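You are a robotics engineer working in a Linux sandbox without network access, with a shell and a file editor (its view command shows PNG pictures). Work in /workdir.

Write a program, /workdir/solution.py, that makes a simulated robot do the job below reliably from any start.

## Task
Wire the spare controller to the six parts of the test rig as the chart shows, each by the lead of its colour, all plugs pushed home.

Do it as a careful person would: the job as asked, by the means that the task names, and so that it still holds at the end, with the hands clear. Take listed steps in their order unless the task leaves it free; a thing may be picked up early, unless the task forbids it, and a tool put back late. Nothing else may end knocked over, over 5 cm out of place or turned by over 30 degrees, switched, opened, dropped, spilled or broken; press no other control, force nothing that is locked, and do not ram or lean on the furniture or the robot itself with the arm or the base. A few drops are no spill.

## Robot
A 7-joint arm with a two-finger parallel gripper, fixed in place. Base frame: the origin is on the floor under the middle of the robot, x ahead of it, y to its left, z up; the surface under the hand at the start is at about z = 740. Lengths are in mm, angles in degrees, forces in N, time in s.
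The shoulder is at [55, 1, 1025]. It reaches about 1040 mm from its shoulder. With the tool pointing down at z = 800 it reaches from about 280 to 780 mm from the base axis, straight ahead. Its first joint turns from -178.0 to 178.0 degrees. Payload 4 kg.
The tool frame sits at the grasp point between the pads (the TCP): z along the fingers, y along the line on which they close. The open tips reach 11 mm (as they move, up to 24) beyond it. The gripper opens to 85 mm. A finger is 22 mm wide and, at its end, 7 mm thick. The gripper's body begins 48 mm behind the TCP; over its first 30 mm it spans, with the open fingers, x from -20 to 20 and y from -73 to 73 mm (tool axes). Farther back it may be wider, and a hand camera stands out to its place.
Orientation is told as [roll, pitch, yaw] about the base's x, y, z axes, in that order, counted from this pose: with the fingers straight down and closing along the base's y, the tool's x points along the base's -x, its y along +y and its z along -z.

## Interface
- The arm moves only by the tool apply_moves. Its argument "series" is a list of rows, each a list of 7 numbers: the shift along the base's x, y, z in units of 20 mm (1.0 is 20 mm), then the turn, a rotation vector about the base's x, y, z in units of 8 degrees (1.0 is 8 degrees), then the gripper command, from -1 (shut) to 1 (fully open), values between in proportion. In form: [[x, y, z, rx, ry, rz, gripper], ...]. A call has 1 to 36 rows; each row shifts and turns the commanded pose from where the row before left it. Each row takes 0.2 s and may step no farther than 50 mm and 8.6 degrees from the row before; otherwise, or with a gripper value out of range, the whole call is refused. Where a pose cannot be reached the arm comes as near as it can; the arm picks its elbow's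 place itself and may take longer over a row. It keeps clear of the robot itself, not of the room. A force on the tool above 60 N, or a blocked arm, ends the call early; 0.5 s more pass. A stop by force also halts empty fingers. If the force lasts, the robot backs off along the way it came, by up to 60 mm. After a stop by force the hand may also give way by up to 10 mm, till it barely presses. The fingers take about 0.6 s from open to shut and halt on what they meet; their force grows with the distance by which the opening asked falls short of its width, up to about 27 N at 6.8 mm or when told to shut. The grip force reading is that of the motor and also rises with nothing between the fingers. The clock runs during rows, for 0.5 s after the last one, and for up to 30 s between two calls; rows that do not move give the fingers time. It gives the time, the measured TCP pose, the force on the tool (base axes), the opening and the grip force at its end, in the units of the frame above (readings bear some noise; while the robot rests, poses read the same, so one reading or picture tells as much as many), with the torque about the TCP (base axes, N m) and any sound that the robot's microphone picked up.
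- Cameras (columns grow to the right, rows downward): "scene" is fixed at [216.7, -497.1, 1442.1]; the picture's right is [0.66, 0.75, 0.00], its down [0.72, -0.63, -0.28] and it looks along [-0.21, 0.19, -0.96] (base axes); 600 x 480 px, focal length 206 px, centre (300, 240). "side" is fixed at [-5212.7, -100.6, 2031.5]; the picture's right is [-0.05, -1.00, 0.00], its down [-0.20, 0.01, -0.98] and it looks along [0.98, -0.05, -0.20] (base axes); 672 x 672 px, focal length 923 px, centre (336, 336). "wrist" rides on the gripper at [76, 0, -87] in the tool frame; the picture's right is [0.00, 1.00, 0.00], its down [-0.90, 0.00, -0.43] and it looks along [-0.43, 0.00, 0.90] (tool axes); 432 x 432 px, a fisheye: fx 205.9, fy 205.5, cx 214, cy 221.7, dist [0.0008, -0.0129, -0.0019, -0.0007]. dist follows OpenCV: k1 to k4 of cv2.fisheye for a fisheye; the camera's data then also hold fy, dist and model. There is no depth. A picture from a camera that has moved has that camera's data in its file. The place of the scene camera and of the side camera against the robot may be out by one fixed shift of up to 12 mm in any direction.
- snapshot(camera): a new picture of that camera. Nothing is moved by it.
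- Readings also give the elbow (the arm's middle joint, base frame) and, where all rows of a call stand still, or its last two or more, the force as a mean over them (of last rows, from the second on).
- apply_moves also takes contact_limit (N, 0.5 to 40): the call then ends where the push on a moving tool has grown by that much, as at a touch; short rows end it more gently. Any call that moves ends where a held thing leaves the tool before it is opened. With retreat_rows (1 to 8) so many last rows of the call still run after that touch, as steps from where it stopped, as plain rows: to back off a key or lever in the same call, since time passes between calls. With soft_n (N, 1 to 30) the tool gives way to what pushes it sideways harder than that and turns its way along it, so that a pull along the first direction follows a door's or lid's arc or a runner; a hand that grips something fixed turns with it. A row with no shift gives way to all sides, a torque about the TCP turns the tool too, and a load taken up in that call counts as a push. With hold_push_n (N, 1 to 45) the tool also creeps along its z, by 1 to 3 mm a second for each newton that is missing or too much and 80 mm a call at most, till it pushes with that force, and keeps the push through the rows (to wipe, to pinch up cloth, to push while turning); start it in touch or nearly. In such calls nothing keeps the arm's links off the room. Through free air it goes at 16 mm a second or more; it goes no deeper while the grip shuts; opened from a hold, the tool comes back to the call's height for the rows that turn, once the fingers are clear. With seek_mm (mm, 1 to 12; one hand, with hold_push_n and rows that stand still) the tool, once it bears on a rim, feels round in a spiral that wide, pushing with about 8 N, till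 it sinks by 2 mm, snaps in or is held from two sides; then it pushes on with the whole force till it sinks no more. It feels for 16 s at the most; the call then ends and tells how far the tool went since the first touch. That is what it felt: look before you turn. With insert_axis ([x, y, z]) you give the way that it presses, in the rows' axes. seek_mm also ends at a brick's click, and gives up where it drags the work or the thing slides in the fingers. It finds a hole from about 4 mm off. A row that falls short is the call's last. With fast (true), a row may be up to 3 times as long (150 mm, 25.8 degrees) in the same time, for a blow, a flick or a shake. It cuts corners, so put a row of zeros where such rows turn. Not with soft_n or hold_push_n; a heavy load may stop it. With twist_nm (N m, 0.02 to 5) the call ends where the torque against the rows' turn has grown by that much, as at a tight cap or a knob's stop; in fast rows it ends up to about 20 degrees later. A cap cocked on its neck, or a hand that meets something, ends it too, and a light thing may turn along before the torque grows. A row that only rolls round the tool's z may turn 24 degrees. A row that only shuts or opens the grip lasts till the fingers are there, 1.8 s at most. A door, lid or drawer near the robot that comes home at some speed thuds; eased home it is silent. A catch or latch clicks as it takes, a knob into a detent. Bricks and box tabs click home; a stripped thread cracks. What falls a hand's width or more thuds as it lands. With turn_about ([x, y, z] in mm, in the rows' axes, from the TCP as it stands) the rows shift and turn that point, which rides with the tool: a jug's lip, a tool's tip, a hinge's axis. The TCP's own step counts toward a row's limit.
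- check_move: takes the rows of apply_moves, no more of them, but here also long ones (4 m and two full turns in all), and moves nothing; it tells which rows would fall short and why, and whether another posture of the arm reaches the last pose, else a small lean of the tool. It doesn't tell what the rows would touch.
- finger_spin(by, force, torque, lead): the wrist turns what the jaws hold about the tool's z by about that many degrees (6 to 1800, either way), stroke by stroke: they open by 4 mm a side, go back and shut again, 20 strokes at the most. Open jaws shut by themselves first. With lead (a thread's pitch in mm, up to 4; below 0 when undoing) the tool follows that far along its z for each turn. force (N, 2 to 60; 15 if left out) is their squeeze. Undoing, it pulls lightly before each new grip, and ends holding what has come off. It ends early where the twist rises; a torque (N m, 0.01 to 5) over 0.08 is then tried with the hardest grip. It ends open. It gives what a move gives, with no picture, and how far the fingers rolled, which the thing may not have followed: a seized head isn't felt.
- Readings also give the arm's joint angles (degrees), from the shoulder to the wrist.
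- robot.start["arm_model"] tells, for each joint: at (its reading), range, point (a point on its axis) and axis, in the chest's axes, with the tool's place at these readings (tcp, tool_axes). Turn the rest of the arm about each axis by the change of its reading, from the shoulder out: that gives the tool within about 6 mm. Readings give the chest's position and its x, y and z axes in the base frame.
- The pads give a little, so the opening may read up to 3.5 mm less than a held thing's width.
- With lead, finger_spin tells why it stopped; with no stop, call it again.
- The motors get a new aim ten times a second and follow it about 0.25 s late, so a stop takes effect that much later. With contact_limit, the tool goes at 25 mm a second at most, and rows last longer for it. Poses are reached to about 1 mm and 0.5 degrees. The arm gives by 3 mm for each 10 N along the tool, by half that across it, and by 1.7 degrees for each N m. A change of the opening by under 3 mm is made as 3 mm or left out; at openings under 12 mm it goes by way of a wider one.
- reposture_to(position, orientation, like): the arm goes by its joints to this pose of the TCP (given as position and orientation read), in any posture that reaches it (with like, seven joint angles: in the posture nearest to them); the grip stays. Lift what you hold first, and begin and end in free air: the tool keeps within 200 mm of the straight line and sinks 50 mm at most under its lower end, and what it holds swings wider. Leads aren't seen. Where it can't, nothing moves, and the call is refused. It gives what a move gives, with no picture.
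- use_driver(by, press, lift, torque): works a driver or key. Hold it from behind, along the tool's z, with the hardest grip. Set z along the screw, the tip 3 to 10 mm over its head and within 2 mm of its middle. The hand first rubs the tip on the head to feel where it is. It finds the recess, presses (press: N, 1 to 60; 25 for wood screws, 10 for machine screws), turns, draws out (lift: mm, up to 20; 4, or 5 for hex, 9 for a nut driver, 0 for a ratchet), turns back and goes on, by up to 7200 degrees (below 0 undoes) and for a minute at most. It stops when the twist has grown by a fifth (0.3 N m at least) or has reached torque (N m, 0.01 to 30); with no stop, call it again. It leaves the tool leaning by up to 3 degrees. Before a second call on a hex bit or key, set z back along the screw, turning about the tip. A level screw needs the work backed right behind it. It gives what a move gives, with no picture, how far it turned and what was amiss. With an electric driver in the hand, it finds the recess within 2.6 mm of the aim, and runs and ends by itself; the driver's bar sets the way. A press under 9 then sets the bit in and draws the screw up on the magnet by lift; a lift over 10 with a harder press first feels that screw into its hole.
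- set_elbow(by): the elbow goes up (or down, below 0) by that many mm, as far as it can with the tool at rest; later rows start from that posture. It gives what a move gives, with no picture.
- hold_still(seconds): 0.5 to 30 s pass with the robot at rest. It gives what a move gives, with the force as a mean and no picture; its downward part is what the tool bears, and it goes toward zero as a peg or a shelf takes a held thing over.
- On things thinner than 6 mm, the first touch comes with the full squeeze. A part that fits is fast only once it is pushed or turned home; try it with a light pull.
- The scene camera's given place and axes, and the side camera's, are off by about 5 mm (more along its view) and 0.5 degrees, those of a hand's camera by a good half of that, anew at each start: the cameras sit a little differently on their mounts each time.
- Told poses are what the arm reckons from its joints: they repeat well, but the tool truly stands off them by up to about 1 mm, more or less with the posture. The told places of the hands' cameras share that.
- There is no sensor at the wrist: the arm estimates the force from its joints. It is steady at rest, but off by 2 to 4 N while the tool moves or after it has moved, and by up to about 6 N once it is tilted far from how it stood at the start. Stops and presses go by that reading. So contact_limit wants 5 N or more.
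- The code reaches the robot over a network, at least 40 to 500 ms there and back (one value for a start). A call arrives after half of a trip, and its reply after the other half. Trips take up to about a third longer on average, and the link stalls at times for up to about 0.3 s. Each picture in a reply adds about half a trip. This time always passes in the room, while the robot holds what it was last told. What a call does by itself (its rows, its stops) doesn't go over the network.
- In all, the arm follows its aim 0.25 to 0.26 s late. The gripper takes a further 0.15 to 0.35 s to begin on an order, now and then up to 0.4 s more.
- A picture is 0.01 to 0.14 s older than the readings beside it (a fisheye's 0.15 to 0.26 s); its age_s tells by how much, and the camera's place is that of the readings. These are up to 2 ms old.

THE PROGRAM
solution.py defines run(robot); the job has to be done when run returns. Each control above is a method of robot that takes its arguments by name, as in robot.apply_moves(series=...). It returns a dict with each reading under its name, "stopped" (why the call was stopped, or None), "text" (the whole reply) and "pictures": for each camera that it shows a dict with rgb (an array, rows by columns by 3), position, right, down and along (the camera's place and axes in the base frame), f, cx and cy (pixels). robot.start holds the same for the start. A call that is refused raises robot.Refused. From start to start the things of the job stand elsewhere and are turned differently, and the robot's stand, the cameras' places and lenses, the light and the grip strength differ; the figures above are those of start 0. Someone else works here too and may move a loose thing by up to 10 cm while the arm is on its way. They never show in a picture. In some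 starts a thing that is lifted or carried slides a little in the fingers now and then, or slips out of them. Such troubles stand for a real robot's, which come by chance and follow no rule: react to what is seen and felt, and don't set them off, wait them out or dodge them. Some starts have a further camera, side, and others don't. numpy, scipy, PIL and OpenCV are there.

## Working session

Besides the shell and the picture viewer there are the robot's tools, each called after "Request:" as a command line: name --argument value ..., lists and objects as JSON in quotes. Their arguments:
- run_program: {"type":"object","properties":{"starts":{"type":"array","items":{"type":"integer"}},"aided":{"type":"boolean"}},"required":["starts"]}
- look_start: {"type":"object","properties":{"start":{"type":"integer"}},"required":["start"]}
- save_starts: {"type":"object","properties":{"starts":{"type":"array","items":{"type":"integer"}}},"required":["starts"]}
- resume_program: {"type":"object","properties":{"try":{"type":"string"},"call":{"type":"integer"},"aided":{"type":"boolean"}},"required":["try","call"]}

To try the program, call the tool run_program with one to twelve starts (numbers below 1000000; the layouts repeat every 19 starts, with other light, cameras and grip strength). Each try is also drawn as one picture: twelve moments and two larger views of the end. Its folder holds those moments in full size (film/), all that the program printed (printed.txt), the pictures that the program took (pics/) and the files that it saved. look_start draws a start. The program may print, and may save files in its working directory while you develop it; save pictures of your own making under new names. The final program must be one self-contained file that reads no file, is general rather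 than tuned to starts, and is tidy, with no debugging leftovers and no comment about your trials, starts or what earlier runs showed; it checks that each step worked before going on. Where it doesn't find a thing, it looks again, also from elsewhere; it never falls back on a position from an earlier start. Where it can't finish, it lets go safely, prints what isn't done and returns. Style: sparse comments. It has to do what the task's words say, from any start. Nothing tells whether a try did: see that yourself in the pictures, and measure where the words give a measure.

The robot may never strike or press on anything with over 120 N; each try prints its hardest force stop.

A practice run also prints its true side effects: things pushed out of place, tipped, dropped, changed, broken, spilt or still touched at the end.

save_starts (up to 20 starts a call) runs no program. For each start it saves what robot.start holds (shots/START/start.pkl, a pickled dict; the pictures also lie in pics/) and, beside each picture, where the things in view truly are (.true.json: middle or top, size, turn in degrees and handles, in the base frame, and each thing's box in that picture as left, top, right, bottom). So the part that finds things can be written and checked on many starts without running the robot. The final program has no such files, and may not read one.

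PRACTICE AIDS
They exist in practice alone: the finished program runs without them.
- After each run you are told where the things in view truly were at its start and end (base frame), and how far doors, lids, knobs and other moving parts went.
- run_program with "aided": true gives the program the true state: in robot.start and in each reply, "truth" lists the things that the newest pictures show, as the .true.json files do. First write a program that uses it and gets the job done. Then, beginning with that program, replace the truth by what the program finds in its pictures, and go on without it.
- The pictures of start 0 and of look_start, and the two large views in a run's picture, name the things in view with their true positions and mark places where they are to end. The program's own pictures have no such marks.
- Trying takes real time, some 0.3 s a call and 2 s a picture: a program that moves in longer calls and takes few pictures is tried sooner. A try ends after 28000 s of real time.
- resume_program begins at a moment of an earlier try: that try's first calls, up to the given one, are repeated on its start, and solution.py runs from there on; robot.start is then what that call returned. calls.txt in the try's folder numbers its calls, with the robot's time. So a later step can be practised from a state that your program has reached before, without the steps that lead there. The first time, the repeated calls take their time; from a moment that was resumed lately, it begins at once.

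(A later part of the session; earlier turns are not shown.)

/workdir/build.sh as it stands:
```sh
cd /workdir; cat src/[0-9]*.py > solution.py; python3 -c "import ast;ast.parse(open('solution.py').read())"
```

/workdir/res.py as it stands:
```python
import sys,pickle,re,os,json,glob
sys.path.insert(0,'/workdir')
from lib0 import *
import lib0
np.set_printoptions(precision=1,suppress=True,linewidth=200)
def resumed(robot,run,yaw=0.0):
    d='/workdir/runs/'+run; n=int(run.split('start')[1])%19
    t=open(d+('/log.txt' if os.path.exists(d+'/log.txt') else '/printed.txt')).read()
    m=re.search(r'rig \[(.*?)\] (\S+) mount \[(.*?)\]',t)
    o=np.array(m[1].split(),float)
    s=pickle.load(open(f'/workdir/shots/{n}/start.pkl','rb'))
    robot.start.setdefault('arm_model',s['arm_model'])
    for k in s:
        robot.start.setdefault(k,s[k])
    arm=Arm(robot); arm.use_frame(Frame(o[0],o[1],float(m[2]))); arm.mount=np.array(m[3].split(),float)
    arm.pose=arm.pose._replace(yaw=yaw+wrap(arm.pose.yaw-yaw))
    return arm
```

```bash
cd /workdir; cat src/90_run.py; cat mkres.py; cat strip.py
```

```text
class End(namedtuple("End", "colour socket plug track anchor fence tried")):
    """A loose end of a lead. Its track begins at the plug, or where the cord is lost from sight."""

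    @property
    def hangs(self):
        """Whether the cord runs out to the bench's edge, or over it."""
        x = self.track[:10, 0]
        return bool(x[0] < BENCH_EDGE + 55 and x[-1] - x[0] > 16)


def log(*things):
    np.set_printoptions(precision=1, suppress=True, linewidth=200)
    with open("log.txt", "a") as file:
        print("  ", *(round(float(t), 2) if isinstance(t, (float, np.floating)) else
                      [round(float(x), 1) if isinstance(x, (float, np.floating)) else str(x) for x in t] if isinstance(t, tuple) else t for t in things), file=file)


def survey(arm, aside):
    """Map the bench from three places, which are shifted aside by so many mm."""
    views = []
    for y in sorted((-300, 0, 310), reverse=bool(arm.pose.at[1] > 0)):
        poses = (pose_with(CAMERA_AT, [-205, y + aside - 280 * np.tan(np.radians(roll)), 280], 0.0, 10.0, roll)
                 for roll in np.sign(y) * np.arange(0.0, 49, 8))
        pose = next((pose for pose in poses if arm.reaches(pose)), None)
        if pose:
            arm.travel(pose, pose.at[2])
            views.append(arm.look())
    return Bench(views)


def middle(colour):
    return np.mean([SOCKETS[socket] for socket in CHART[colour]])


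class Wiring:
    """The job: which plugs are in, and what to do next.

    The leads are finished one by one, from the rig outward, so that the cords don't weave together.
    """

    def __init__(self, arm):
        self.arm, self.filled, self.checked = arm, set(), set()
        self.idle, self.setbacks, self.alarmed = 0, Counter(), False
        self.tried, self.blocked = defaultdict(list), defaultdict(list)

    def open_sockets(self, colour):
        return sorted(set(CHART[colour]) - self.filled, key=SOCKETS.get)

    @property
    def finished(self):
        return [colour for colour in CHART if not self.open_sockets(colour)]

    def fence(self, bench, colour, track):
        """The area in and behind the finished loops at the rig's far end from under which a plug has to be drawn.

        Lifted there, it would hook its cord round such a loop, and the two cords are too short for that.
        """
        fence = np.zeros(bench.count.shape, np.uint8)
        stretch = abs(track[0, 1] - middle(colour)) if self.filled & set(CHART[colour]) else 0.0
        for other in self.finished:
            span = max(abs(middle(other) - middle(colour)), stretch)
            if middle(other) * middle(colour) < 0 and span > LINK_SPAN and self.setbacks[colour] < 8:
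                side = int(np.sign(middle(other)))
                loop = bench.hull([*bench.cord_points(other), *((0, SOCKETS[socket]) for socket in CHART[other])])
                behind = np.maximum.accumulate(loop[:, ::side], axis=1)[:, ::side]
                behind = cv2.dilate(behind | (side * (bench.cells[..., 1] - middle(other)) > 0), disc(21))
                if bench.value(behind, track[0]) and bench.value(cv2.erode(loop, disc(7)), track).any():
                    fence |= behind
        return fence

    def loose_ends(self, bench, colour):
        sockets, points = self.open_sockets(colour), bench.cord_points(colour)
        if not sockets or not len(points):
            return []
        anchors = [np.array([-BODY - RELIEF, SOCKETS[socket], SOCKET_Z]) for socket in self.filled & set(CHART[colour])]
        plugs = [plug for plug in bench.plugs(colour)
                 if all(np.hypot(plug.at[0], plug.at[1] - y) > 55 for _, y, _ in anchors)][:len(sockets)]
        tails = [plug.point(-BODY / 2 - RELIEF) for plug in plugs] + anchors
        while len(tails) < 2:
            tails.insert(len(plugs), trace(points, tails[0] if tails else points[0])[-1])
        ends = []
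        for socket, index in zip(sockets, sorted(range(len(sockets)), key=lambda index: tails[index][1])):
            plug, track = plugs[index] if index < len(plugs) else None, trace(points, tails[index], tails[1 - index])
            fence = self.fence(bench, colour, np.vstack([plug.at, track]) if plug else track)
            ends.append(End(colour, socket, plug, track, anchors[0] if anchors else None, fence, self.tried[colour]))
        return [end._replace(plug=None) if end.hangs else end for end in ends]

    def takeable(self, end):
        return bool(end.plug and not end.fence.any() and plug_grasp(self.arm, end.plug)
                    and all(np.linalg.norm(at - end.plug.at) >= 12 for at in self.blocked[end.colour]))

    def choose(self, bench, ends):
        """A lead that might fall comes first, then one that is begun, then those near the rig and on top."""
        def rank(end):
            loose = [colour for colour in CHART if colour not in (end.colour, *self.finished)]
            takeable, setbacks = self.takeable(end), self.setbacks[end.colour]
            cost = -end.track[:, 0].mean() + 30 * min(bench.crossings(end.track, loose), 2)
            cost += 40 * max(0, setbacks - (6 if takeable or end.hangs else 4)) - 250 * (end.anchor is not None)
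            cost -= 500 * any(other.hangs for other in ends if other.colour == end.colour)
            cost -= 20 * (end.hangs and setbacks < 9)
            return cost + 4 * (not takeable) + 3 * end.fence.any() + 2 * (not end.socket.startswith("port"))

        return min(ends, key=rank)

    def connect(self, end):
        try:
            hold = take_plug(self.arm, end.plug, 60 * max(1, self.setbacks[end.colour] - 2))
        except Blocked:
            self.blocked[end.colour].append(end.plug.at)
            raise
        try:
            plug_in(self.arm, hold, end.socket)
        except Stuck as trouble:
            log("carry failed", trouble, self.arm.reading["stopped"], self.arm.reading["grip_width"], self.arm.pose)
            if self.setbacks[end.colour] % 3 == 0:
                self.blocked[end.colour].append(end.plug.at)
            put_back(self.arm, hold)
            raise
        self.filled.add(end.socket)
        self.checked.add(end.socket)
        self.setbacks[end.colour] = self.idle = 0
        self.tried[end.colour].clear()

    def uncover(self, bench, end):
        self.blocked[end.colour].clear()
        plan = plan_drag(self.arm, bench, end, self.finished)
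        hugs_rig = end.track[:25, 0].min() > NEAR_RIG
        if plan and not (hugs_rig and self.setbacks[end.colour] % 3 == 0):
            drag(self.arm, end, *plan)
        else:
            rake(self.arm, bench, end)

    def wire(self):
        self.idle, self.alarmed = self.idle + 1, False
        bench = survey(self.arm, (-50, 0, 50)[self.idle % 3])
        ends = [end for colour in CHART for end in self.loose_ends(bench, colour)]
        if not ends:
            raise Stuck("no loose lead is in sight")
        end = self.choose(bench, ends)
        log("\nT", self.arm.reading["time_s"], end.colour, end.socket, end.plug, self.takeable(end), "fenced" * bool(end.fence.any()), "hidden", [e.colour + " HANGS" * e.hangs for e in ends if not e.plug])
        self.setbacks[end.colour] += 1
        self.checked.clear()
        if self.takeable(end):
            self.connect(end)
        else:
            self.uncover(bench, end)

    def check(self):
        """Make sure of a plug that another cord may have pulled at since it was pushed home."""
        socket = min(self.filled - self.checked, key=lambda socket: abs(SOCKETS[socket] - self.arm.pose.at[1]))
        log("\nT", self.arm.reading["time_s"], "check", socket)
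        self.checked.add(socket)
        try:
            if press_home(self.arm, socket, 2 if self.alarmed else 1):
                self.checked = {socket}
        except Blocked:
            if self.arm.reading["grip_width"] < THICK / 2:
                self.filled.remove(socket)
                self.checked.remove(socket)
            raise

    def carry_out(self):
        """A step that fails is dropped, and the next one starts from a new look."""
        for _ in range(MOST_STEPS):
            if self.arm.heard("pop"):
                log("POP")
                self.checked, self.alarmed = set(), True
            if len(self.checked) == len(SOCKETS) or self.idle > PATIENCE:
                break
            try:
                if self.filled - self.checked and (self.alarmed or len(self.filled) == len(SOCKETS)):
                    self.check()
                else:
                    self.wire()
            except (*MISHAPS, self.arm.robot.Refused) as trouble:
                log("TROUBLE", repr(trouble), self.arm.reading["stopped"], self.arm.sounds)
                print(f"Planning anew: {trouble}.")
                let_go(self.arm)
                if isinstance(trouble, Cornered):
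                    self.arm.regain_posture()
            else:
                let_go(self.arm)
        self.arm.shift([-60, 0, 110])


def run(robot):
    arm = Arm(robot)
    job = Wiring(arm)
    for _ in range(3):
        try:
            locate_rig(arm)
        except (*MISHAPS, robot.Refused) as trouble:
            print(f"Could not locate the rig: {trouble}")
        else:
            job.carry_out()
            break
    for colour, sockets in CHART.items():
        for socket in sockets:
            if socket not in job.checked:
                state = "may not be home" if socket in job.filled else "is not in"
                print(f"Not done: the {colour} plug for {socket} {state}.")
    if len(job.checked) == len(SOCKETS):
        print("All six leads are wired as the chart shows, and every plug is home.")
"""mkres.py run k steps: writes solution.py that resumes at the end of survey k; prints the call"""
import sys,re
from collections import Counter
run,k,n=sys.argv[1],int(sys.argv[2]),int(sys.argv[3])
t=open(f'runs/{run}/log.txt').read()
filled=set(); i=-1; sb=Counter()
for s in re.split(r'\nT ',t)[1:]:
    h=s.split('\n')[0]
    if ' check ' in h:
        if 'shut to 0' in s: filled.discard(h.split(' check ')[1])
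        continue
    i+=1
    if i==k: t0=float(h.split()[0]); break
    sb[h.split()[1]]+=1
    if 'hole' in s and 'TROUBLE' not in s: filled.add(re.search(r'hole (.*?) \d+\.',s)[1]); sb[h.split()[1]]=0
call=max(int(l.split()[0]) for l in open(f'runs/{run}/calls.txt') if l.split()[3]=='apply_moves' and float(l.split()[1])<=t0+0.05)
print('call',call,filled,sb)
open('solution.py','w').write(f'''import sys
sys.path.insert(0,'/workdir')
from res import *
def run(robot):
    arm=resumed(robot,{run!r},0.0); arm.width=22
    log("rig",arm.frame.origin.round(1),round(arm.frame.yaw,2),"mount",arm.mount)
    lib0.MOST_STEPS={n}
    job=Wiring(arm); job.filled={filled!r} or set(); job.setbacks.update({dict(sb)!r})
    job.carry_out()
    print(sorted(job.filled),len(job.checked))
''')
"""final build: no log lines"""
import re,ast
s=open('/workdir/solution.py').read()
a=s.index('def log(*things):'); b=s.index('def survey(')
s=s[:a]+s[b:]
s=re.sub(r'except Stuck as trouble:\n +log\([^\n]*\n','except Stuck:\n',s)
s=re.sub(r'(?m)^ +log\(.*\n','',s)
ast.parse(s); assert 'log(' not in s
open('/workdir/solution.py','w').write(s)
```

```bash
cd /workdir; cat src/00_head.py src/10_arm.py
```

```text
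"""Wire the spare controller to the six parts of the test rig, using the hand camera.

Once the rig is found, everything is worked out in its frame: the origin is on the bench under the
middle of the row of sockets, x points into the sockets, y to their left and z up.
"""
import time
from collections import Counter, defaultdict, namedtuple
from functools import cached_property
from itertools import product

import cv2
import numpy as np
from scipy import ndimage
from scipy.optimize import least_squares
from scipy.sparse.csgraph import dijkstra
from scipy.spatial.transform import Rotation
from scipy.special import expit

BENCH_Z = 740.0
UP = np.array([0.0, 0.0, 1.0])

# The chart: lead, controller port, part.
CHART = {
    "blue": ("port 1", "fan"),
    "red": ("port 2", "battery"),
    "orange": ("port 3", "igniter"),
    "yellow": ("port 4", "auger"),
    "green": ("port 5", "pit sensor"),
    "white": ("port 6", "meat probe"),
}
HUES = {"red": 3, "orange": 26, "yellow": 49, "green": 137, "blue": 221}

# The rig: sockets along y, and its blocks as (front x, half width, top z).
SOCKETS = {
    "battery": 367, "fan": 277, "igniter": 187,
    "port 1": 110, "port 2": 66, "port 3": 22, "port 4": -22, "port 5": -66, "port 6": -110,
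    "pit sensor": -187, "auger": -277, "meat probe": -367,
}
SOCKET_Z = 45.0
BENCH_EDGE, BENCH_END = -314.0, 615.0
BLOCKS = [(-6, 435, 15), (0, 407, 84), (0, 139, 112), (45, 400, 175), (85, 200, 600)]

# Leads and plugs.
BODY, THICK, RELIEF = 26.0, 12.0, 12.0
PIN = {"blue": 10.0, "red": 10.0, "orange": 10.0, "yellow": 10.0, "green": 14.0, "white": 14.0}
CORD, CORD_Z = 505.0, 2.0
MISFIT = 0.15
LINK_SPAN = 300.0
NEAR_RIG = -62.0
OCTAGON = np.array([(a * s, b * t) for a, b in ((1, 0.6), (0.6, 1)) for s in (-1, 1) for t in (-1, 1)])
PLUG_SOLIDS = [np.array([(x, *corner * size) for x, size in ends for corner in OCTAGON])
               for ends in (((BODY / 2, THICK / 2), (-BODY / 2, THICK / 2)),
                            ((-BODY / 2, 3.8), (-BODY / 2 - RELIEF - 3, 2.0)))]

# The hand, in its tool frame.
DOWN = np.diag([-1.0, 1.0, -1.0])
CAMERA_AT = np.array([76.6, 0.0, -87.6])
CAMERA_AXES = Rotation.from_euler("zy", [90, -25.5], degrees=True).as_matrix()
TIP, PAD = 24.3, 11.0
HEEL = np.array([PAD, 0.0, TIP])
TILT = 15.0
PLUG_OPENING, CORD_OPENING = 22.0, 16.0
SWIVEL = 60.0
HOVER, TRAVEL = 55.0, 110.0
PUSH = 22.0  # any harder, and a plug slides through the fingers

# Steps allowed in all, and in a row without getting a plug in.
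MOST_STEPS, PATIENCE = 130, 25

Pose = namedtuple("Pose", "at yaw tilt roll")


class Stuck(Exception):
    """A step could not be carried out."""


class Blocked(Stuck):
    """A plug can't be taken where it lies."""


class Cornered(Stuck):
    """The arm can't go on in a straight line from its posture."""


# Pictures that make no sense show up as failed fits and empty selections.
MISHAPS = (Stuck, ValueError, IndexError)


def heading(yaw):
    return np.array([np.cos(np.radians(yaw)), np.sin(np.radians(yaw)), 0.0])


def bearing(vector):
    return np.degrees(np.arctan2(vector[1], vector[0]))


def wrap(angle):
    return (angle + 180) % 360 - 180


def turn(yaw, pitch=0.0, roll=0.0):
    """Axes of something that points along yaw, nose up by pitch, rolled about its length."""
    return Rotation.from_euler("yxz", [-pitch, roll, yaw], degrees=True).as_matrix()


def axes(pose):
    return turn(pose.yaw, pose.tilt, pose.roll) @ DOWN


def pose_with(point, at, yaw=0.0, tilt=TILT, roll=0.0):
    """The pose that puts a point of the hand at a place."""
    return Pose(np.asarray(at, float) - turn(yaw, tilt, roll) @ DOWN @ point, yaw, tilt, roll)


def place_of(point, pose):
    return pose.at + axes(pose) @ point


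def shifted(pose, by):
    return pose._replace(at=pose.at + by)


def above(pose, by=HOVER):
    return shifted(pose, by * UP)


def withdrawn(pose, by):
    return shifted(pose, -by * axes(pose)[:, 2])


def line(start, end, step=40.0):
    """Poses from start (left out) to end, close enough together to be one row each."""
    swing = np.abs(np.subtract(end[1:], start[1:]))
    count = max(1, int(np.ceil(max(np.linalg.norm(end.at - start.at) / step,
                                   np.hypot(swing[0] + 0.5 * swing[2], swing[1:].sum()) / 7.5))))
    return [Pose(*(a + (b - a) * k / count for a, b in zip(start, end))) for k in range(1, count + 1)]


class Frame:
    """An upright frame on the bench."""

    def __init__(self, x=0.0, y=0.0, yaw=0.0):
        self.origin, self.yaw, self.axes = np.array([x, y, BENCH_Z]), yaw, turn(yaw)

    def to_base(self, point):
        return self.origin + np.asarray(point) @ self.axes.T

    def from_base(self, point):
        return (np.asarray(point) - self.origin) @ self.axes

    def moved(self, x, y, yaw):
        return Frame(*self.to_base([x, y, 0.0])[:2], self.yaw + yaw)


class Kinematics:
    """The arm's joints, in the base frame.

    With its camera toward the robot, the hand is near the end of the last joint. So the arm works
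    with the wrist flipped and the elbow swung out to the left, which leaves room to turn both ways.
    """

    def __init__(self, start):
        model, chest = start["arm_model"], np.array(start["chest position"])
        self.rest = np.array(model["at"])
        self.points = np.array(model["point"]) + chest
        self.lines = np.array(model["axis"]) / np.linalg.norm(model["axis"], axis=1)[:, None]
        self.tcp, self.tool = np.array(model["tcp"]) + chest, np.array(model["tool_axes"]).T
        self.wrist = self.tool.T @ (self.points[5] - self.tcp)
        self.shoulder = np.array([*self.points[0, :2], self.points[1, 2]])

    def forward(self, joints):
        turns = Rotation.from_rotvec(self.lines * np.radians(joints - self.rest)[:, None]).as_matrix()
        spin, shift, points, lines = np.eye(3), np.zeros(3), [], []
        for point, axis, own in zip(self.points, self.lines, turns):
            points.append(spin @ point + shift)
            lines.append(spin @ axis)
            shift, spin = shift + spin @ (point - own @ point), spin @ own
        return spin @ self.tcp + shift, spin @ self.tool, np.array(points), np.array(lines)

    def _left_and_up(self, wrist):
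        out = (wrist - self.shoulder) / np.linalg.norm(wrist - self.shoulder)
        left = np.cross(UP, out) / np.hypot(*out[:2])
        return left, np.cross(out, left)

    def swivel(self, joints):
        points = self.forward(joints)[2]
        left, up = self._left_and_up(points[5])
        return bearing([(points[3] - self.shoulder) @ up, (points[3] - self.shoulder) @ left])

    def solve(self, at, tool, joints, swivel=None):
        """Joints for a pose, by least motion or with the elbow at a given swivel; None if there are none."""
        joints = np.array(joints, float)
        for _ in range(40):
            tcp, spin, points, lines = self.forward(joints)
            miss = np.r_[(at - tcp) / 300, Rotation.from_matrix(tool @ spin.T).as_rotvec()]
            slope = np.vstack([np.cross(lines, tcp - points).T / 300, lines.T])
            if swivel is not None:
                left, up = self._left_and_up(at + tool @ self.wrist)
                across = heading(swivel)[0] * left - heading(swivel)[1] * up
                miss = np.r_[miss, across @ (self.shoulder - points[3]) / 1000]
                sway = np.cross(lines[:3], points[3] - points[:3]) @ across / 1000
                slope = np.vstack([slope, np.r_[sway, np.zeros(4)]])
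            if np.abs(miss).max() < 5e-4:
                return joints
            change = slope.T @ np.linalg.solve(slope @ slope.T + 1e-5 * np.eye(len(miss)), miss)
            joints += np.degrees(change) * min(1.0, 0.35 / np.abs(change).max())
        return None

    def posture(self, at, tool, yaw, swivel=SWIVEL):
        """The working posture for a pose, whose yaw counts whole turns; None if it is out of reach."""
        out = at + tool @ self.wrist - self.shoulder
        reach = np.linalg.norm(out)
        if not 255 < reach < 722 or np.hypot(*out[:2]) < 170:
            return None
        bend = np.interp(reach, [250, 400, 600, 730], [144, 115, 72, 15])
        guess = [bearing(out) + bend * 0.33, 60, 75, bend, 110, -65, yaw - bearing(out) + 60]
        joints = self.solve(at, tool, guess, swivel)
        return joints if joints is not None and self.roomy(joints) else None

    @staticmethod
    def roomy(joints):
        lowest, highest = [-165, 5, 15, 10, 30, -112, -168], [165, 115, 165, 143, 168, -18, 168]
        return bool(np.all(joints > lowest) and np.all(joints < highest))


def hand_outline(width):
    """Points on the outside of the hand, in its tool frame."""
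    half = width / 2
    fingers = [(PAD, half + 7, TIP), (PAD, half + 14, 8), (14, half + 30, -15), (14, 52 + half / 2, -35),
               (14, 63 + half / 4, -52), (14, 63 + half / 4, -72), (20, half + 18, -15), (20, 45, -78), (38, 25, -85)]
    corners = [(sx * x, sy * y, z) for x, y, z in fingers for sx in (-1, 1) for sy in (-1, 1)]
    corners += [(x, sy * 20, z) for x, z in ((62, -78), (96, -92), (102, -122), (-70, -95)) for sy in (-1, 1)]
    return np.array(corners, float)


def clear_of_rig(pose, width, margin=3.0):
    x, y, z = (pose.at + hand_outline(width) @ axes(pose).T).T
    return not any(np.any((x > front - margin) & (np.abs(y) < half + margin) & (z < top + margin))
                   for front, half, top in BLOCKS)


class Arm:
    """Moves the hand and takes its pictures, in the frame self.frame."""

    def __init__(self, robot):
        self.robot, self.reading = robot, robot.start
        self.kin = Kinematics(robot.start)
        self.frame, self.mount = Frame(), np.zeros(6)
        self.width, self.sounds = 85.0, []
        self.pose = Pose(np.zeros(3), 0.0, 0.0, 0.0)
        self._note(robot.start)

    def _place(self, at, tool):
        pitch, roll, yaw = Rotation.from_matrix(tool @ DOWN).as_euler("yxz", degrees=True)
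        return Pose(at, self.pose.yaw + wrap(yaw - self.pose.yaw), -pitch, roll)

    def _note(self, reading):
        """Take in a reply. The turn that was asked is kept where the noisier reading agrees with it."""
        self.reading = reading
        tool = self.frame.axes.T @ Rotation.from_euler("xyz", reading["orientation"], degrees=True).as_matrix() @ DOWN
        told = self._place(self.frame.from_base(reading["position"]), tool)
        agrees = np.abs(np.subtract(told[1:], self.pose[1:])).max() < 0.8
        self.pose = self.pose._replace(at=told.at) if agrees else told
        if reading.get("heard"):
            self.sounds.append(str(reading["heard"]))
        return reading

    def use_frame(self, frame):
        self.pose = self.pose._replace(yaw=self.pose.yaw + self.frame.yaw - frame.yaw)
        self.frame = frame
        self._note(dict(self.reading, heard=None))

    @property
    def force(self):
        return np.array(self.reading["force"]) @ self.frame.axes

    @property
    def holding(self):
        return self.width == 0 and self.reading["grip_width"] > THICK / 2

    @property
    def fell_short(self):
        return any("out of reach" in key for key in self.reading)

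    def heard(self, sound):
        """Whether a sound has been heard since this was last asked."""
        before, self.sounds = self.sounds, [heard for heard in self.sounds if sound not in heard]
        return self.sounds != before

    @property
    def joints(self):
        return np.array(self.reading["joint angles"], float)

    @property
    def shoulder(self):
        return self.frame.from_base(self.kin.shoulder)

    def _in_base(self, pose):
        return self.frame.to_base(pose.at), self.frame.axes @ axes(pose)

    def posture(self, pose):
        return self.kin.posture(*self._in_base(pose), pose.yaw + self.frame.yaw)

    def reaches(self, *poses):
        return all(self.posture(pose) is not None for pose in poses)

    def look(self):
        """A picture from the hand. The camera's place is also the best measure of the hand's pose."""
        time.sleep(0.45)  # pictures lag behind, so the arm has to be at rest for a while
        picture = self.robot.snapshot(camera="wrist")["pictures"]["wrist"]
        view = View(picture, self.frame, self.mount)
        self.pose = self._place(view.hand_at, view.hand_axes)
        return view

    def run(self, poses, **limits):
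        """One row for each pose. Returns whether all of them were run."""
        for first in range(0, len(poses), 36):
            rows, last = [], self.pose
            for pose in poses[first:first + 36]:
                spin = Rotation.from_matrix(axes(pose) @ axes(last).T).as_rotvec(degrees=True)
                rows.append([*map(float, self.frame.axes @ (pose.at - last.at) / 20),
                             *map(float, self.frame.axes @ spin / 8), self.width / 42.5 - 1])
                last = pose
            self.reading = reading = self.robot.apply_moves(series=rows, **limits)
            log("SHORT", reading["time_s"], [v for k, v in reading.items() if "out of reach" in k], self.pose, self.joints) if self.fell_short else None
            log("STOP", reading["time_s"], reading["stopped"]) if reading["stopped"] and "as much as" not in reading["stopped"] else None
            short = reading["stopped"] or self.fell_short
            at = self.frame.from_base(reading["position"])
            self.pose = min(poses[first:first + 36], key=lambda pose: np.linalg.norm(pose.at - at)) if short else last
            self._note(reading)
            if short:
                return False
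        return True

    def shift(self, by, step=20.0, **limits):
        return self.run(line(self.pose, shifted(self.pose, by), step), **limits)

    def grip(self, width):
        """Set the opening, and give back the one that the fingers reach."""
        self.width = width
        self.run([self.pose] * 3)
        return self.reading["grip_width"]

    def raise_elbow(self, by):
        self._note(self.robot.set_elbow(by=float(by)))

    def settle_elbow(self):
        wanted = self.kin.solve(*self._in_base(self.pose), self.joints, SWIVEL)
        if wanted is not None:
            rise = self.kin.forward(wanted)[2][3, 2] - self.kin.forward(self.joints)[2][3, 2]
            if abs(rise) > 8:
                self.raise_elbow(rise)

    def move(self, *goals, step=40.0, **limits):
        """Go through the goals in straight lines, putting the elbow back whenever it would stray."""
        poses = [pose for a, b in zip((self.pose,) + goals, goals) if a is not b for pose in line(a, b, step)]
        while poses:
            joints, count = self.joints, 0
            for pose in poses:
                joints = self.kin.solve(*self._in_base(pose), joints)
                strays = joints is None or not self.kin.roomy(joints) or abs(self.kin.swivel(joints) - SWIVEL) > 20
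                if strays and count:
                    break
                if strays:
                    self.settle_elbow()
                    joints = self.joints
                count += 1
            if not self.run(poses[:count], **limits):
                raise Cornered("the way is out of reach") if self.fell_short else Stuck("the hand met something")
            poses = poses[count:]
            if poses:
                self.settle_elbow()
                poses = line(self.pose, poses[0], 45) + poses[1:]

    def fits(self, *poses):
        return all(clear_of_rig(pose, self.width) for pose in poses) and self.reaches(*poses)

    def _raised(self, pose, height):
        levels = (above(pose, rise) for rise in np.arange(height - pose.at[2], 0, -15))
        return next((level for level in levels if self.reaches(level)), pose)

    def travel(self, goal, height):
        """Rise to a height, cross over and come down on the goal."""
        start, end = self._raised(self.pose, height), self._raised(goal, height)
        y, yaw = (start.at[1] + end.at[1]) / 2, (start.yaw + end.yaw) / 2
        bypasses = [[Pose(np.array([x, y, height]), yaw, tilt, 0.0)]
                    for x in (-140, -110, -200) for tilt in (TILT, 0.0, -TILT)]
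        for bypass in [[]] + bypasses:
            corners = [start, *bypass, end]
            if self.fits(*[pose for a, b in zip(corners, corners[1:]) for pose in line(a, b, 60)][1:-1]):
                return self.move(*corners, goal)
        raise Cornered("no way was found for the hand")

    def take_posture(self, pose):
        """Go by the joints into the working posture. Returns whether that could be done."""
        joints = self.posture(pose)
        if joints is None:
            return False
        at, tool = self._in_base(pose)
        try:
            reading = self.robot.reposture_to(
                position=at.tolist(), like=joints.tolist(),
                orientation=Rotation.from_matrix(tool @ DOWN).as_euler("xyz", degrees=True).tolist())
        except self.robot.Refused:
            return False
        self.pose = pose
        self._note(reading)
        return self.kin.roomy(self.joints)

    def _swings_clear(self, joints):
        places = (self.kin.forward(between)[:2] for between in np.linspace(self.joints, joints, 20)[2:])
        poses = [self._place(self.frame.from_base(at), self.frame.axes.T @ tool) for at, tool in places]
        return all(clear_of_rig(pose, self.width) and pose.at[2] > min(self.pose.at[2] - 8, TRAVEL) for pose in poses)

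    def regain_posture(self):
        """Go by the joints to an open place over the bench."""
        for aside, x, z in product((0, 100, -100, 250, -250), (-150, -110, -200), (180, 240)):
            pose = Pose(np.array([x, self.pose.at[1] + aside, z]), 0.0, 0.0, 0.0)
            joints = self.posture(pose)
            if joints is not None and self._swings_clear(joints) and self.take_posture(pose):
                log("REGAINED", pose, self.joints)
                return
```

```bash
cd /workdir; cat src/40_leads.py src/50_hand.py
```

```text
class Plug(namedtuple("Plug", "colour at yaw pitch")):
    """A plug's pose; at is the middle of its body."""

    def point(self, ahead, left=0.0, up=0.0):
        return self.at + np.stack(np.broadcast_arrays(ahead, left, up), axis=-1) @ turn(self.yaw, self.pitch).T

    def outside(self, view, pixels):
        """How far, in pixels, each pixel lies outside the plug's silhouette."""
        distances = []
        for solid in PLUG_SOLIDS:
            ahead, left, up = solid.T
            if self.colour == "white":  # only its lit top stands out from the bench
                up = np.maximum(up, 0.4 * up.max())
            corners = view.project(self.point(ahead, left, up))
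            hull = corners[cv2.convexHull(np.float32(corners), returnPoints=False)[:, 0]]
            normals = (np.roll(hull, -1, axis=0) - hull)[:, ::-1] * [1, -1]
            normals /= np.linalg.norm(normals, axis=1, keepdims=True) + 1e-9
            distances.append((pixels @ normals.T - (hull * normals).sum(axis=1)).max(axis=-1))
        return np.min(distances, axis=0)


def fit_plug(views, plug, raised=False):
    """Fit a plug to its colour in the views, lying flat or not. Also gives the misfit: 0 is perfect, 1 is no plug."""
    def posed(values):
        x, y, yaw, _, z, pitch = values
        return Plug(plug.colour, plug.at + [x, y, z * raised], plug.yaw + yaw, plug.pitch + pitch * raised)

    def evidence(view, around):
        u, v = np.round(view.project(around.at)).astype(int)
        box = np.s_[max(v - 70, 0):max(v + 70, 0), max(u - 70, 0):max(u + 70, 0)]
        pixels, scale = view.pixels[box], view.focal[0] / np.linalg.norm(view.at - around.at)
        if not pixels.size:
            return np.zeros((0, 2)), np.zeros(0)
        usable = view.bench[box] & (cv2.dilate(np.float32(view.others(plug.colour)[box]), disc(3)) < 0.5)
        usable &= around.outside(view, pixels) < 7 * scale
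        usable &= (view.on_plane(pixels, 2, around.at[2]) - around.at) @ heading(around.yaw) > -BODY / 2 - RELIEF
        return pixels[usable], view.tints[plug.colour][box][usable]

    def misses(values, softness):
        drawn = [expit((values[3] - posed(values).outside(view, pixels)) / softness) - tint
                 for view, (pixels, tint) in zip(views, seen)]
        return np.concatenate([*drawn, values[3:] * [1.5, 0.2, 0.1]])

    values = np.zeros(6)
    for softness in (1.5, 0.7, 0.5):
        seen = [evidence(view, posed(values)) for view in views]
        if min(len(tint) for _, tint in seen) < 60:
            return plug, 1.0
        values = least_squares(misses, values, args=(softness,), x_scale=[1, 1, 4, 0.5, 1, 4], max_nfev=12, ftol=3e-3).x
    found = posed(values)
    inside = sum((found.outside(view, pixels) < 0).sum() for view, (pixels, _) in zip(views, seen))
    whole = sum(BODY * THICK * (view.focal[0] / np.linalg.norm(view.at - found.at)) ** 2 for view in views)
    if inside < 0.6 * whole or values[3] < -1.0:
        return found, 1.0
    return found, min(1.0, expit(20 * np.abs(misses(values, 0.5)[:-3]) - 10).sum() / inside)


def trace(points, start, end=None):
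    """The cord through the points from start, to end or as far as it leads, every 4 mm and across any gaps."""
    points = np.vstack([start[:2], points] + ([] if end is None else [end[:2]]))
    gaps = np.linalg.norm(points[:, None] - points, axis=2) + 1e-3
    cost, before = dijkstra(gaps * np.maximum(gaps / 7, 1) ** 0.75, indices=0, return_predecessors=True)
    gain = np.zeros(len(points))
    for index in np.argsort(cost)[1:]:
        gap = gaps[index, before[index]]
        gain[index] = gain[before[index]] + (gap if gap < 15 else -0.4 * gap)
    path = [gain.argmax() if end is None else len(points) - 1]
    while path[-1]:
        path.append(before[path[-1]])
    track = points[path[::-1]]
    along = np.r_[0, np.cumsum(np.linalg.norm(np.diff(track, axis=0), axis=1))]
    even = np.arange(0, along[-1] + 1e-6, 4.0)
    track = np.column_stack([*(np.interp(even, along, column) for column in track.T), np.full(len(even), CORD_Z)])
    return ndimage.gaussian_filter1d(track, 1.0, axis=0, mode="nearest")


class Bench:
    """A map of the leads on the bench, in cells of a millimetre, put together from several views."""

    def __init__(self, views):
        self.views = views
        self.cells = grid(np.arange(BENCH_EDGE, 0), np.arange(-BENCH_END, BENCH_END), 4)
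        nearness = np.array([(view.sample(self.cells, view.bench) > 0.99) / np.linalg.norm(self.cells - view.at, axis=2)
                             for view in views])
        self.source, self.seen = nearness.argmax(axis=0), nearness.max(axis=0) > 0
        self.tints, self.masks = {}, {}
        for colour in CHART:
            tints = [view.sample(self.cells, view.tints[colour]) for view in views]
            tint = self.tints[colour] = np.choose(self.source, tints) * self.seen
            labels = ndimage.label(cv2.dilate(np.uint8(tint > 0.4), disc(3)))[0] * (tint > 0.4)
            self.masks[colour] = (np.bincount(labels.ravel()) > 60)[labels] & (labels > 0)
        self.count = np.sum(list(self.masks.values()), axis=0, dtype=np.uint8)

    def _index(self, points):
        index = np.round(np.asarray(points)[..., :2] - self.cells[0, 0, :2]).astype(np.int32)
        return np.clip(index, 0, np.array(self.count.shape, np.int32) - 1)

    def value(self, image, points):
        index = self._index(points)
        return image[index[..., 0], index[..., 1]]

    def hull(self, points):
        return cv2.fillConvexPoly(np.zeros_like(self.count), cv2.convexHull(self._index(points)[:, ::-1].copy()), 1)

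    def others(self, colour):
        return self.count > self.masks[colour]

    def crossings(self, track, colours):
        """How often leads of the given colours lie on top of a cord."""
        points = ndimage.zoom(track, (4, 1), order=1)
        covered = np.zeros(len(points), bool)
        for colour in colours:
            covered |= self.value(self.masks[colour], points) & (self.value(self.tints[colour], points) > 0.55)
        return int((covered[1:] & ~covered[:-1]).sum())

    def plugs(self, colour):
        """The plugs of a colour that can be made out, the surest first."""
        mask = self.masks[colour]
        thick = cv2.GaussianBlur(np.float32(mask), (0, 0), 4.5)
        peaks = np.argwhere((thick > 0.62) & (thick == cv2.dilate(thick, np.ones((25, 25), np.uint8))))
        points, found = self.cells[mask], []
        for peak in sorted(map(tuple, peaks), key=lambda peak: -thick[peak])[:5]:
            near = points[np.linalg.norm(points - self.cells[peak], axis=1) < 20]
            yaw = bearing(np.linalg.eigh(np.cov(near[:, :2].T))[1][:, 1])
            at = np.array([*self.cells[peak][:2], THICK / 2])
            found += [fit_plug([self.views[self.source[peak]]], Plug(colour, at, yaw + flip, 0.0)) for flip in (0, 180)]
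        plugs = []
        for plug, misfit in sorted(found, key=lambda fit: fit[1]):
            if misfit < MISFIT and all(np.linalg.norm(plug.at - other.at) > 20 for other in plugs):
                plugs.append(plug._replace(yaw=wrap(plug.yaw)))
        return plugs

    def cord_points(self, colour):
        points = self.cells[self.masks[colour]][:, :2]
        _, group, count = np.unique(points // 5, axis=0, return_inverse=True, return_counts=True)
        return np.column_stack([np.bincount(group.ravel(), column, len(count)) / count for column in points.T])


Hold = namedtuple("Hold", "colour nose tilt grasp")


def astride(heel, yaw, tilt, roll, floor, opening):
    """The pose with the fingertips' rear corners on either side of a point, the lower one at a given height."""
    rise = (floor - heel[2] + (opening / 2 + 7) * abs(heading(roll)[1])) / heading(roll)[0]
    return pose_with(HEEL, heel + turn(yaw, 0, roll) @ UP * rise, yaw, tilt, roll)


def workable(arm, poses, opening, margin=3.0):
    """The first of the poses that the hand can take and come down on, with the whole turns that this needs."""
    for pose in poses:
        if clear_of_rig(pose, opening, margin):
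            for yaw in sorted((wrap(pose.yaw) + turns for turns in (-360, 0, 360)), key=abs):
                if abs(yaw) < 250 and arm.reaches(pose._replace(yaw=yaw), above(pose._replace(yaw=yaw))):
                    return pose._replace(yaw=yaw)
    return None


def plug_grasp(arm, plug, shallow=False, margin=3.0):
    """A pose for taking a plug so that it can be plugged in. A shallow one stays above cords lying beside it."""
    back, floor, tilt = (3.0, 4.5, 10.0) if shallow else (0.0, 1.2, TILT)
    heel = plug.point(-BODY / 2 - back)
    floor = max(floor + heel[2] - THICK / 2, 1.0)
    rolls = (0.0,) if shallow else (0.0, -5.0, 5.0, -9.0, 9.0)
    poses = (astride(heel, plug.yaw, tilt + plug.pitch, roll, floor, PLUG_OPENING) for roll in rolls)
    return workable(arm, poses, PLUG_OPENING, margin)


def in_the_way(views, plug, pose, lowest):
    """How many mm^3 of the fingers' way, above a height, no view shows to be free of leads."""
    x, y, z = np.meshgrid(np.arange(-12, 13, 2.0), np.arange(-31, 32, 2.0), TIP - np.arange(0, 28, 2.0))
    swept = (np.abs(y) > THICK / 2) & (np.abs(y) < PLUG_OPENING / 2 + 8 + 0.4 * (TIP - z))
    points = pose.at + np.column_stack([x[swept], y[swept], z[swept]]) @ axes(pose).T
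    points = points[points[:, 2] > lowest][:, None]
    unsure, cluttered = [], []
    for view in views:
        lead = np.maximum(view.sample(points, view.tints[plug.colour]), view.sample(points, view.others(plug.colour)))
        hidden = (view.sample(points, view.bench) < 0.5) | (plug.outside(view, view.project(points)) < 2)
        unsure.append((lead > 0.5) | hidden)
        cluttered.append((lead > 0.5) & ~hidden)
    return 8 * int((np.all(unsure, axis=0) & np.any(cluttered, axis=0)).sum())


def look_closely(arm, plug, pose):
    """Views of a plug from both sides and from above its grasp, and the plug as they show it."""
    hover, sides, views = above(pose), [], []
    for way in (-heading(pose.yaw + 90), heading(pose.yaw + 90)):
        sides += [side for side in (shifted(hover, 65 * way), shifted(hover, 35 * way)) if arm.fits(side)][:1]
    sides.sort(key=lambda side: np.linalg.norm(side.at - arm.pose.at))
    for station in sides + [hover]:
        arm.travel(station, hover.at[2] if views else TRAVEL)
        views.append(arm.look())
    fits = [fit_plug(views, plug._replace(yaw=plug.yaw + flip), bool(sides)) for flip in (0, 180)]
    return views, *min(fits, key=lambda fit: fit[1])


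def settled(views, plug):
    """A measured plug, laid flat or with one end on the bench where the measure allows that."""
    pitch = plug.pitch - (3.0 if plug.colour == "white" else 1.0)  # shading makes it look nose up
    plug = plug._replace(pitch=pitch if abs(pitch) > 2.5 else 0.0)
    height = THICK / 2 + BODY / 2 * abs(np.sin(np.radians(plug.pitch)))
    if plug.at[2] > height + 3:
        return plug
    return fit_plug(views, plug._replace(at=np.array([*plug.at[:2], height])))[0]


def pinch(arm, start, pose, thickness):
    """Come down from a start onto a pose and shut the fingers on something of a given thickness."""
    arm.move(start)
    if not arm.run(line(arm.pose, pose, 4), contact_limit=14) and arm.pose.at[2] > pose.at[2] + 2.5:
        log("landed", arm.pose.at - pose.at, arm.force)
        raise Blocked("the fingers came down on something")
    width = arm.grip(0.0)
    log("pinch", width, arm.reading["gripper_force"], arm.pose.at - pose.at, arm.force)
    if not thickness - 3 < width < thickness + 2.4:
        raise Blocked(f"the fingers shut to {width} mm")


def let_go(arm):
    """Open the fingers and draw back. A plug that is held over the bench is set down first."""
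    if arm.holding and arm.pose.at[0] < NEAR_RIG and arm.pose.at[2] > TIP + 20:
        arm.shift([0, 0, TIP + 10 - arm.pose.at[2]], contact_limit=12)
    arm.grip(PLUG_OPENING)
    arm.run(line(arm.pose, withdrawn(arm.pose, 45)))


def take_plug(arm, plug, clutter):
    """Take a plug by its body, if no more than so many mm^3 of cord are in the fingers' way."""
    arm.width = PLUG_OPENING
    views, plug, misfit = look_closely(arm, plug, plug_grasp(arm, plug))
    log("close", plug, misfit)
    if misfit > MISFIT:
        raise Blocked("the plug is not to be seen there")
    plug = settled(views, plug)
    log("settled", plug)
    for shallow in (False, True):
        pose = plug_grasp(arm, plug, shallow, margin=1.0)
        log("way", shallow, pose and in_the_way(views, plug, pose, 14 if shallow else 0))
        if pose and in_the_way(views, plug, pose, 14 if shallow else 0) < (4 * clutter if shallow else clutter):
            break
    else:
        raise Blocked("there is no room for the fingers")
    arm.move(above(pose))
    pinch(arm, above(pose, 16), pose, THICK)
    view = arm.look()
    nose = (plug.point(BODY / 2) - view.hand_at) @ view.hand_axes
    log("nose", nose, arm.pose)
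    return Hold(plug.colour, nose * [1, 0, 1], arm.pose.tilt - plug.pitch, arm.pose)


def put_back(arm, hold):
    if arm.holding:
        arm.shift([min(0.0, -70 - arm.pose.at[0]), 0, 10])
        arm.travel(above(hold.grasp, 5), TRAVEL)


def bear_on(arm, pose, rows, force, **options):
    """Go to a pose and stay there for some rows, while creeping toward the rig with a steady force."""
    inward = arm.frame.axes[:, 0].tolist()
    arm.run(line(arm.pose, pose) + [pose] * rows, hold_push_n=force, insert_axis=inward, **options)


def ease_off(arm):
    bear_on(arm, arm.pose, 4, 6.0)
    log("relax", arm.pose.at, arm.force)


def push(arm, far):
    """Push toward the rig. Returns whether a plug was heard to snap home."""
    arm.heard("snap")
    if arm.shift([far, 0, 0], step=2, contact_limit=PUSH):
        ease_off(arm)
    return arm.heard("snap")


def work_in(arm, hold):
    """Feel for the hole if the pin has missed it, and rock the plug if it jams. Returns whether it snapped home."""
    pin, start = PIN[hold.colour], arm.pose
    tip = hold.nose + axes(start).T @ [pin, 0, 0]
    if place_of(tip, start)[0] < 2:
        bear_on(arm, start, 3, PUSH, seek_mm=5)
        log("seek", place_of(tip, arm.pose), arm.pose.tilt, arm.sounds, (arm.reading["stopped"] or "")[:40])
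    snapped = arm.heard("snap")
    for swing in (0, 4, -4, 8, -8):
        if snapped or not arm.holding or place_of(tip, arm.pose)[0] > pin + 2:
            break
        tilt = max(start.tilt + swing, 5.0)
        bear_on(arm, pose_with(tip, place_of(tip, arm.pose), start.yaw, tilt, start.roll), 5, PUSH)
        snapped = arm.heard("snap")
        log("rock", swing, place_of(tip, arm.pose), arm.pose.tilt, arm.force, snapped)
    if arm.force[0] < -10:
        ease_off(arm)
    return snapped


def facing(arm, nose, tilt, place):
    """A pose in which a held plug points into the rig with its nose at a place, rolled if that helps to reach."""
    poses = [pose_with(nose, place, 0.0, tilt, roll) for roll in np.arange(0.0, 37, 6)]
    reached = (pose for pose in poses if arm.reaches(shifted(pose, [15, 0, 0]), shifted(pose, [-70, 0, 25])))
    return next(reached, poses[-1])


def plug_in(arm, hold, socket):
    """Carry the plug in the hand to a socket and push it home."""
    pin, hole = PIN[hold.colour], np.array([0.0, SOCKETS[socket], SOCKET_Z])
    home = facing(arm, hold.nose, hold.tilt, hole)
    arm.move(shifted(arm.pose, -20 * heading(arm.pose.yaw) + 6 * UP))
    arm.travel(shifted(home, [-pin - 90, 0, 20]), home.at[2] + 25)
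    arm.look()
    arm.move(shifted(home, [-pin - 35, 0, 12]), shifted(home, [-pin - 14, 0, 0]))
    view = arm.look()
    pixel = find_hole(view, socket, 3.5, rim=4.8)
    log("hole", socket, home.roll, None if pixel is None else view.on_plane(pixel, 2, SOCKET_Z) - hole)
    if pixel is not None:
        home = shifted(home, view.on_plane(pixel, 2, SOCKET_Z) - hole)
    arm.move(shifted(home, [-pin - 5, 0, 0]))
    arm.look()
    if not arm.holding:
        raise Stuck("the plug slipped out")
    snapped = push(arm, pin + 22)
    log("push", arm.pose.at - home.at, arm.force, snapped)
    if not (snapped or arm.holding and work_in(arm, hold)):
        arm.shift([-pin - 15, 0, 0], step=6)
        raise Stuck("the plug would not go in")


def press_home(arm, socket, times):
    """Take hold of the plug in a socket and push it, so many times. Returns whether it had come loose."""
    pose = facing(arm, HEEL + [-BODY, 0, 4], TILT, np.array([-3.0, SOCKETS[socket], SOCKET_Z]))
    arm.width = PLUG_OPENING
    arm.travel(withdrawn(pose, 35), withdrawn(pose, 45).at[2])
    arm.look()
    for again in range(times):
        if again:
            arm.grip(PLUG_OPENING)
        pinch(arm, withdrawn(pose, 16), pose, THICK)
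        if push(arm, 20):
            log("press", arm.pose.at[0] - pose.at[0], arm.force, ["snap"])
            return True
        log("press", arm.pose.at[0] - pose.at[0], arm.force, [])
    return False
```

```bash
cd /workdir; sh build.sh; cp solution.py lib0.py; python3 sm.py runs/030_start109 | cut -c1-220 | head -60; python3 mkres.py 030_start109 12 7
```

```text
rig [528.9 289.3 740. ] -0.1 mount [ 2.3  1.4  4.1 -0.3  0.1 -0.1] [12, 10, 7, 8] shoulder [-463. -288.  285.]
#0 68.0 orange port 3 [orange [ -40.7 -142.4 6 ] -91.1 0.0] False | rake [-42.7 -77.8 2 ] [[-40.9 -77.8 24.7] 0.0 40.0 0.0] | down [-0.3 0.2 0 ] [-0 0.7 0.3] | raked [-61 0.1 0.1] [0.5 0 0.2]
#1 101.1 orange port 3 [orange [ -93.7 -142 6 ] -88.5 0.0] True | close [ -93.5 -142.7 6.1] -89.6 0.7] 0.01 | way False 1480 | way True 1056 | TROUBLE Blocked(there is no room for the fingers) None []
#2 137.2 orange port 3 [orange [ -93.9 -142.6 6 ] -89.9 0.0] False hidden [white] | drag 281 at(-59.9 82.8 2 -108.5 4 ) roll-8.0 to(-223.5 157.8 29.3) yaw 71.5>107.5 | pinch 0.0 | TROUBLE Blocked(the fingers shut to 0.0 
#3 168.2 orange port 3 [orange [ -93.7 -142.4 6 ] -88.7 0.0] True | close [ -93.7 -142.6 6.3] -89.4 -0.3] 0.02 | way False 1080 | way True 832 | TROUBLE Blocked(there is no room for the fingers) None []
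#4 201.6 orange port 3 [orange [ -93.4 -142.7 6 ] -89.1 0.0] False | drag 218 at(-93.4 -142.7 6 -89.1 12 ) roll0.0 to(-215.7 -74.7 29.3) yaw -89.1>-38.0 | pinch 11.9
#5 248.4 green port 5 [green [-54.4 284.9 6 ] 78.4 0.0] True | close [-55.7 285.1 6.3] 80.0 2.2] 0.0 | way False 1288 | way True None | TROUBLE Blocked(there is no room for the fingers) None []
#6 277.8 green pit sensor [green [-114.3 -262.7 6 ] -90.7 0.0] True | close [-114.1 -262.3 6.6] -91.6 1.8] 1.0 | TROUBLE Blocked(the plug is not to be seen there) None []
#7 314.6 green port 5 [green [-55.7 285.4 6 ] 79.8 0.0] False | drag 72 at(-66.4 237.9 2 78.1 4 ) roll-8.0 to(-136.3 116.6 29.3) yaw 78.1>65.2 | pinch 2.6 | TROUBLE Stuck(the hand met something) None []
#8 360.9 white port 6 [white [-43.9 183.8 6 ] 52.2 0.0] True | close [-43.1 184.1 4 ] 50.4 3.0] 0.1 | way False 2128 | way True None | TROUBLE Blocked(there is no room for the fingers) None []
#9 394.9 white meat probe [white [-192.4 -339.8 6 ] -104.9 0.0] True | close [-192.1 -340.7 5.7] -105.1 1.5] 0.08 | way False 776 | way True 160 | pinch 11.9 | hole meat probe 0.0 [-0 0.5 -0 ] | push [ 2.2 0.6 -1 ] True
#10 458.0 white port 6 [white [-60.3 117.3 6 ] 60.0 0.0] True | close [-60.6 118.3 4.2] 57.6 1.9] 0.1 | way False 1936 | way True 1080 | TROUBLE Blocked(there is no room for the fingers) None []
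#11 487.6 white port 6 [white [-60.8 117.1 6 ] 57.7 0.0] False | drag 118 at(-107.7 -8.2 2 77.7 4 ) roll0.0 to(-114.3 -148 29.3) yaw 77.7>87.3 | pinch 3.3
#12 534.5 white port 6 [white [-81.6 -18 6 ] 66.1 0.0] True hidden [orange] | close [-82.3 -18.2 5.6] 65.5 1.9] 0.08 | way False 1272 | way True 384 | TROUBLE Blocked(there is no room for the fingers) None []
#13 572.0 white port 6 [white [-81.1 -18.9 6 ] 65.4 0.0] False hidden [orange] | drag 109 at(-129.8 -159.2 2 50.7 4 ) roll0.0 to(-198.2 -368.3 29.3) yaw 50.7>50.7 | pinch 2.6
#14 622.6 white port 6 [white [-146.1 -198 6 ] 32.1 0.0] True hidden [orange] | close [-147.1 -198.3 8.9] 30.5 6.6] 0.14 | way False None | way True None | TROUBLE Blocked(there is no room for the fingers) None []
#15 658.8 white port 6 [white [-145.6 -197.2 6 ] 32.0 0.0] False hidden [orange] | drag 101 at(-241.7 -317.8 2 47 4 ) roll-8.0 to(-190.1 -426.2 29.3) yaw -133.0>-103.7 | pinch 3.3
#16 711.3 white port 6 [white [-185 -199.9 6 ] 68.2 0.0] True hidden [red green] | close [-185.4 -198.5 3.8] 68.1 3.6] 0.05 | way False 1928 | way True 1552 | TROUBLE Blocked(there is no room for the fingers) None []
#17 749.3 white port 6 [white [-184.8 -199.8 6 ] 68.5 0.0] False | drag 144 at(-253.1 -366.9 2 49.6 4 ) roll-8.0 to(-105 -427.5 29.3) yaw -130.4>-86.0 | pinch 2.6
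#18 800.1 white port 6 [white [-160.8 -243.5 6 ] 64.8 0.0] True hidden [orange] | close [-161.6 -243.5 4.9] 63.0 3.6] 0.09 | way False 8 | pinch 11.9 | hole port 6 0.0 [ 0.1 0.3 -0 ] | push [-0.6 0.7 -0.8] True
#19 858.3 green port 5 [green [-115.8 165.6 6 ] 79.8 0.0] True hidden [red] | close [-116.2 165.4 6.7] 82.2 2.7] 0.0 | way False 0 | pinch 11.9 | hole port 5 0.0 [-0.4 0.4 -0 ] | push [ 0.4 0.4 -0.8] True
#20 915.5 green pit sensor [green [-113.2 -442.7 6 ] -93.5 0.0] True hidden [red] | close [-112.1 -443.9 6.1] -93.0 0.5] 0.06 | way False 0 | pinch 11.9 | hole pit sensor 0.0 [-0.1 0.6 -0 ] | push [ 0.9 0.4 -1 ] True
#21 975.5 yellow port 4 [yellow [-147.6 112 6 ] 84.9 0.0] True hidden [red orange] | close [-149 112.1 5.9] 85.1 -0.0] 0.01 | way False 0 | pinch 11.9 | hole port 4 0.0 [-0.3 0.4 -0 ] | push [0.1 0.4 0.1] True
#22 1035.3 yellow auger [yellow [-162.8 -449.1 6 ] -69.9 0.0] True hidden [red] | close [-162 -449.9 6 ] -70.4 1.0] 0.01 | way False 0 | pinch 11.9 | hole auger 0.0 [ 0.1 0.6 -0 ] | push [ 0.8 0.6 -0.8] True
#23 1089.8 blue fan [blue [-227.4 369.5 6 ] 97.9 0.0] True hidden [red] | close [-228.4 368.6 5.9] 97.6 0.9] 0.0 | way False 0 | pinch 11.9 | hole fan 0.0 [-1.4 1 -0 ] | push [ 0.4 0.6 -0.3] True
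#24 1148.3 blue port 1 [blue [-207.9 -188.6 6 ] -90.6 0.0] False fenced hidden [red] | drag 102 at(-190.9 -38.9 2 -97.9 4 ) roll0.0 to(-211.1 119.8 29.3) yaw -97.9>-88.2 | pinch 3.6
#25 1196.6 blue port 1 [blue [-249.1 -33.9 6 ] -80.2 0.0] True | close [-248.6 -34.5 6.7] -79.4 0.8] 0.0 | way False 0 | pinch 11.9 | hole port 1 0.0 [-0.5 1 -0 ] | push [ 0.8 0.5 -0.4] True
#26 1259.8 red port 2 [red [-295.3 -156.2 6 ] -84.6 0.0] True | close [-294.9 -156.9 7.1] -84.9 2.0] 0.0 | way False 0 | pinch 11.9 | hole port 2 0.0 [-0.2 0.8 -0 ] | push [ 0.2 0.6 -1 ] True
#27 1324.5 red battery [red [-292.3 450.4 6 ] 81.7 0.0] True | close [-293.7 448.9 5.7] 80.5 1.1] 0.0 | way False 0 | pinch 11.9 | hole battery 12.0 [-1.8 1 -0 ] | push [ 0.9 0.4 -0.3] True | TROUBLE Stuck(no loose lead 
call 246 {'meat probe'} Counter({'orange': 5, 'green': 3, 'white': 2})
```

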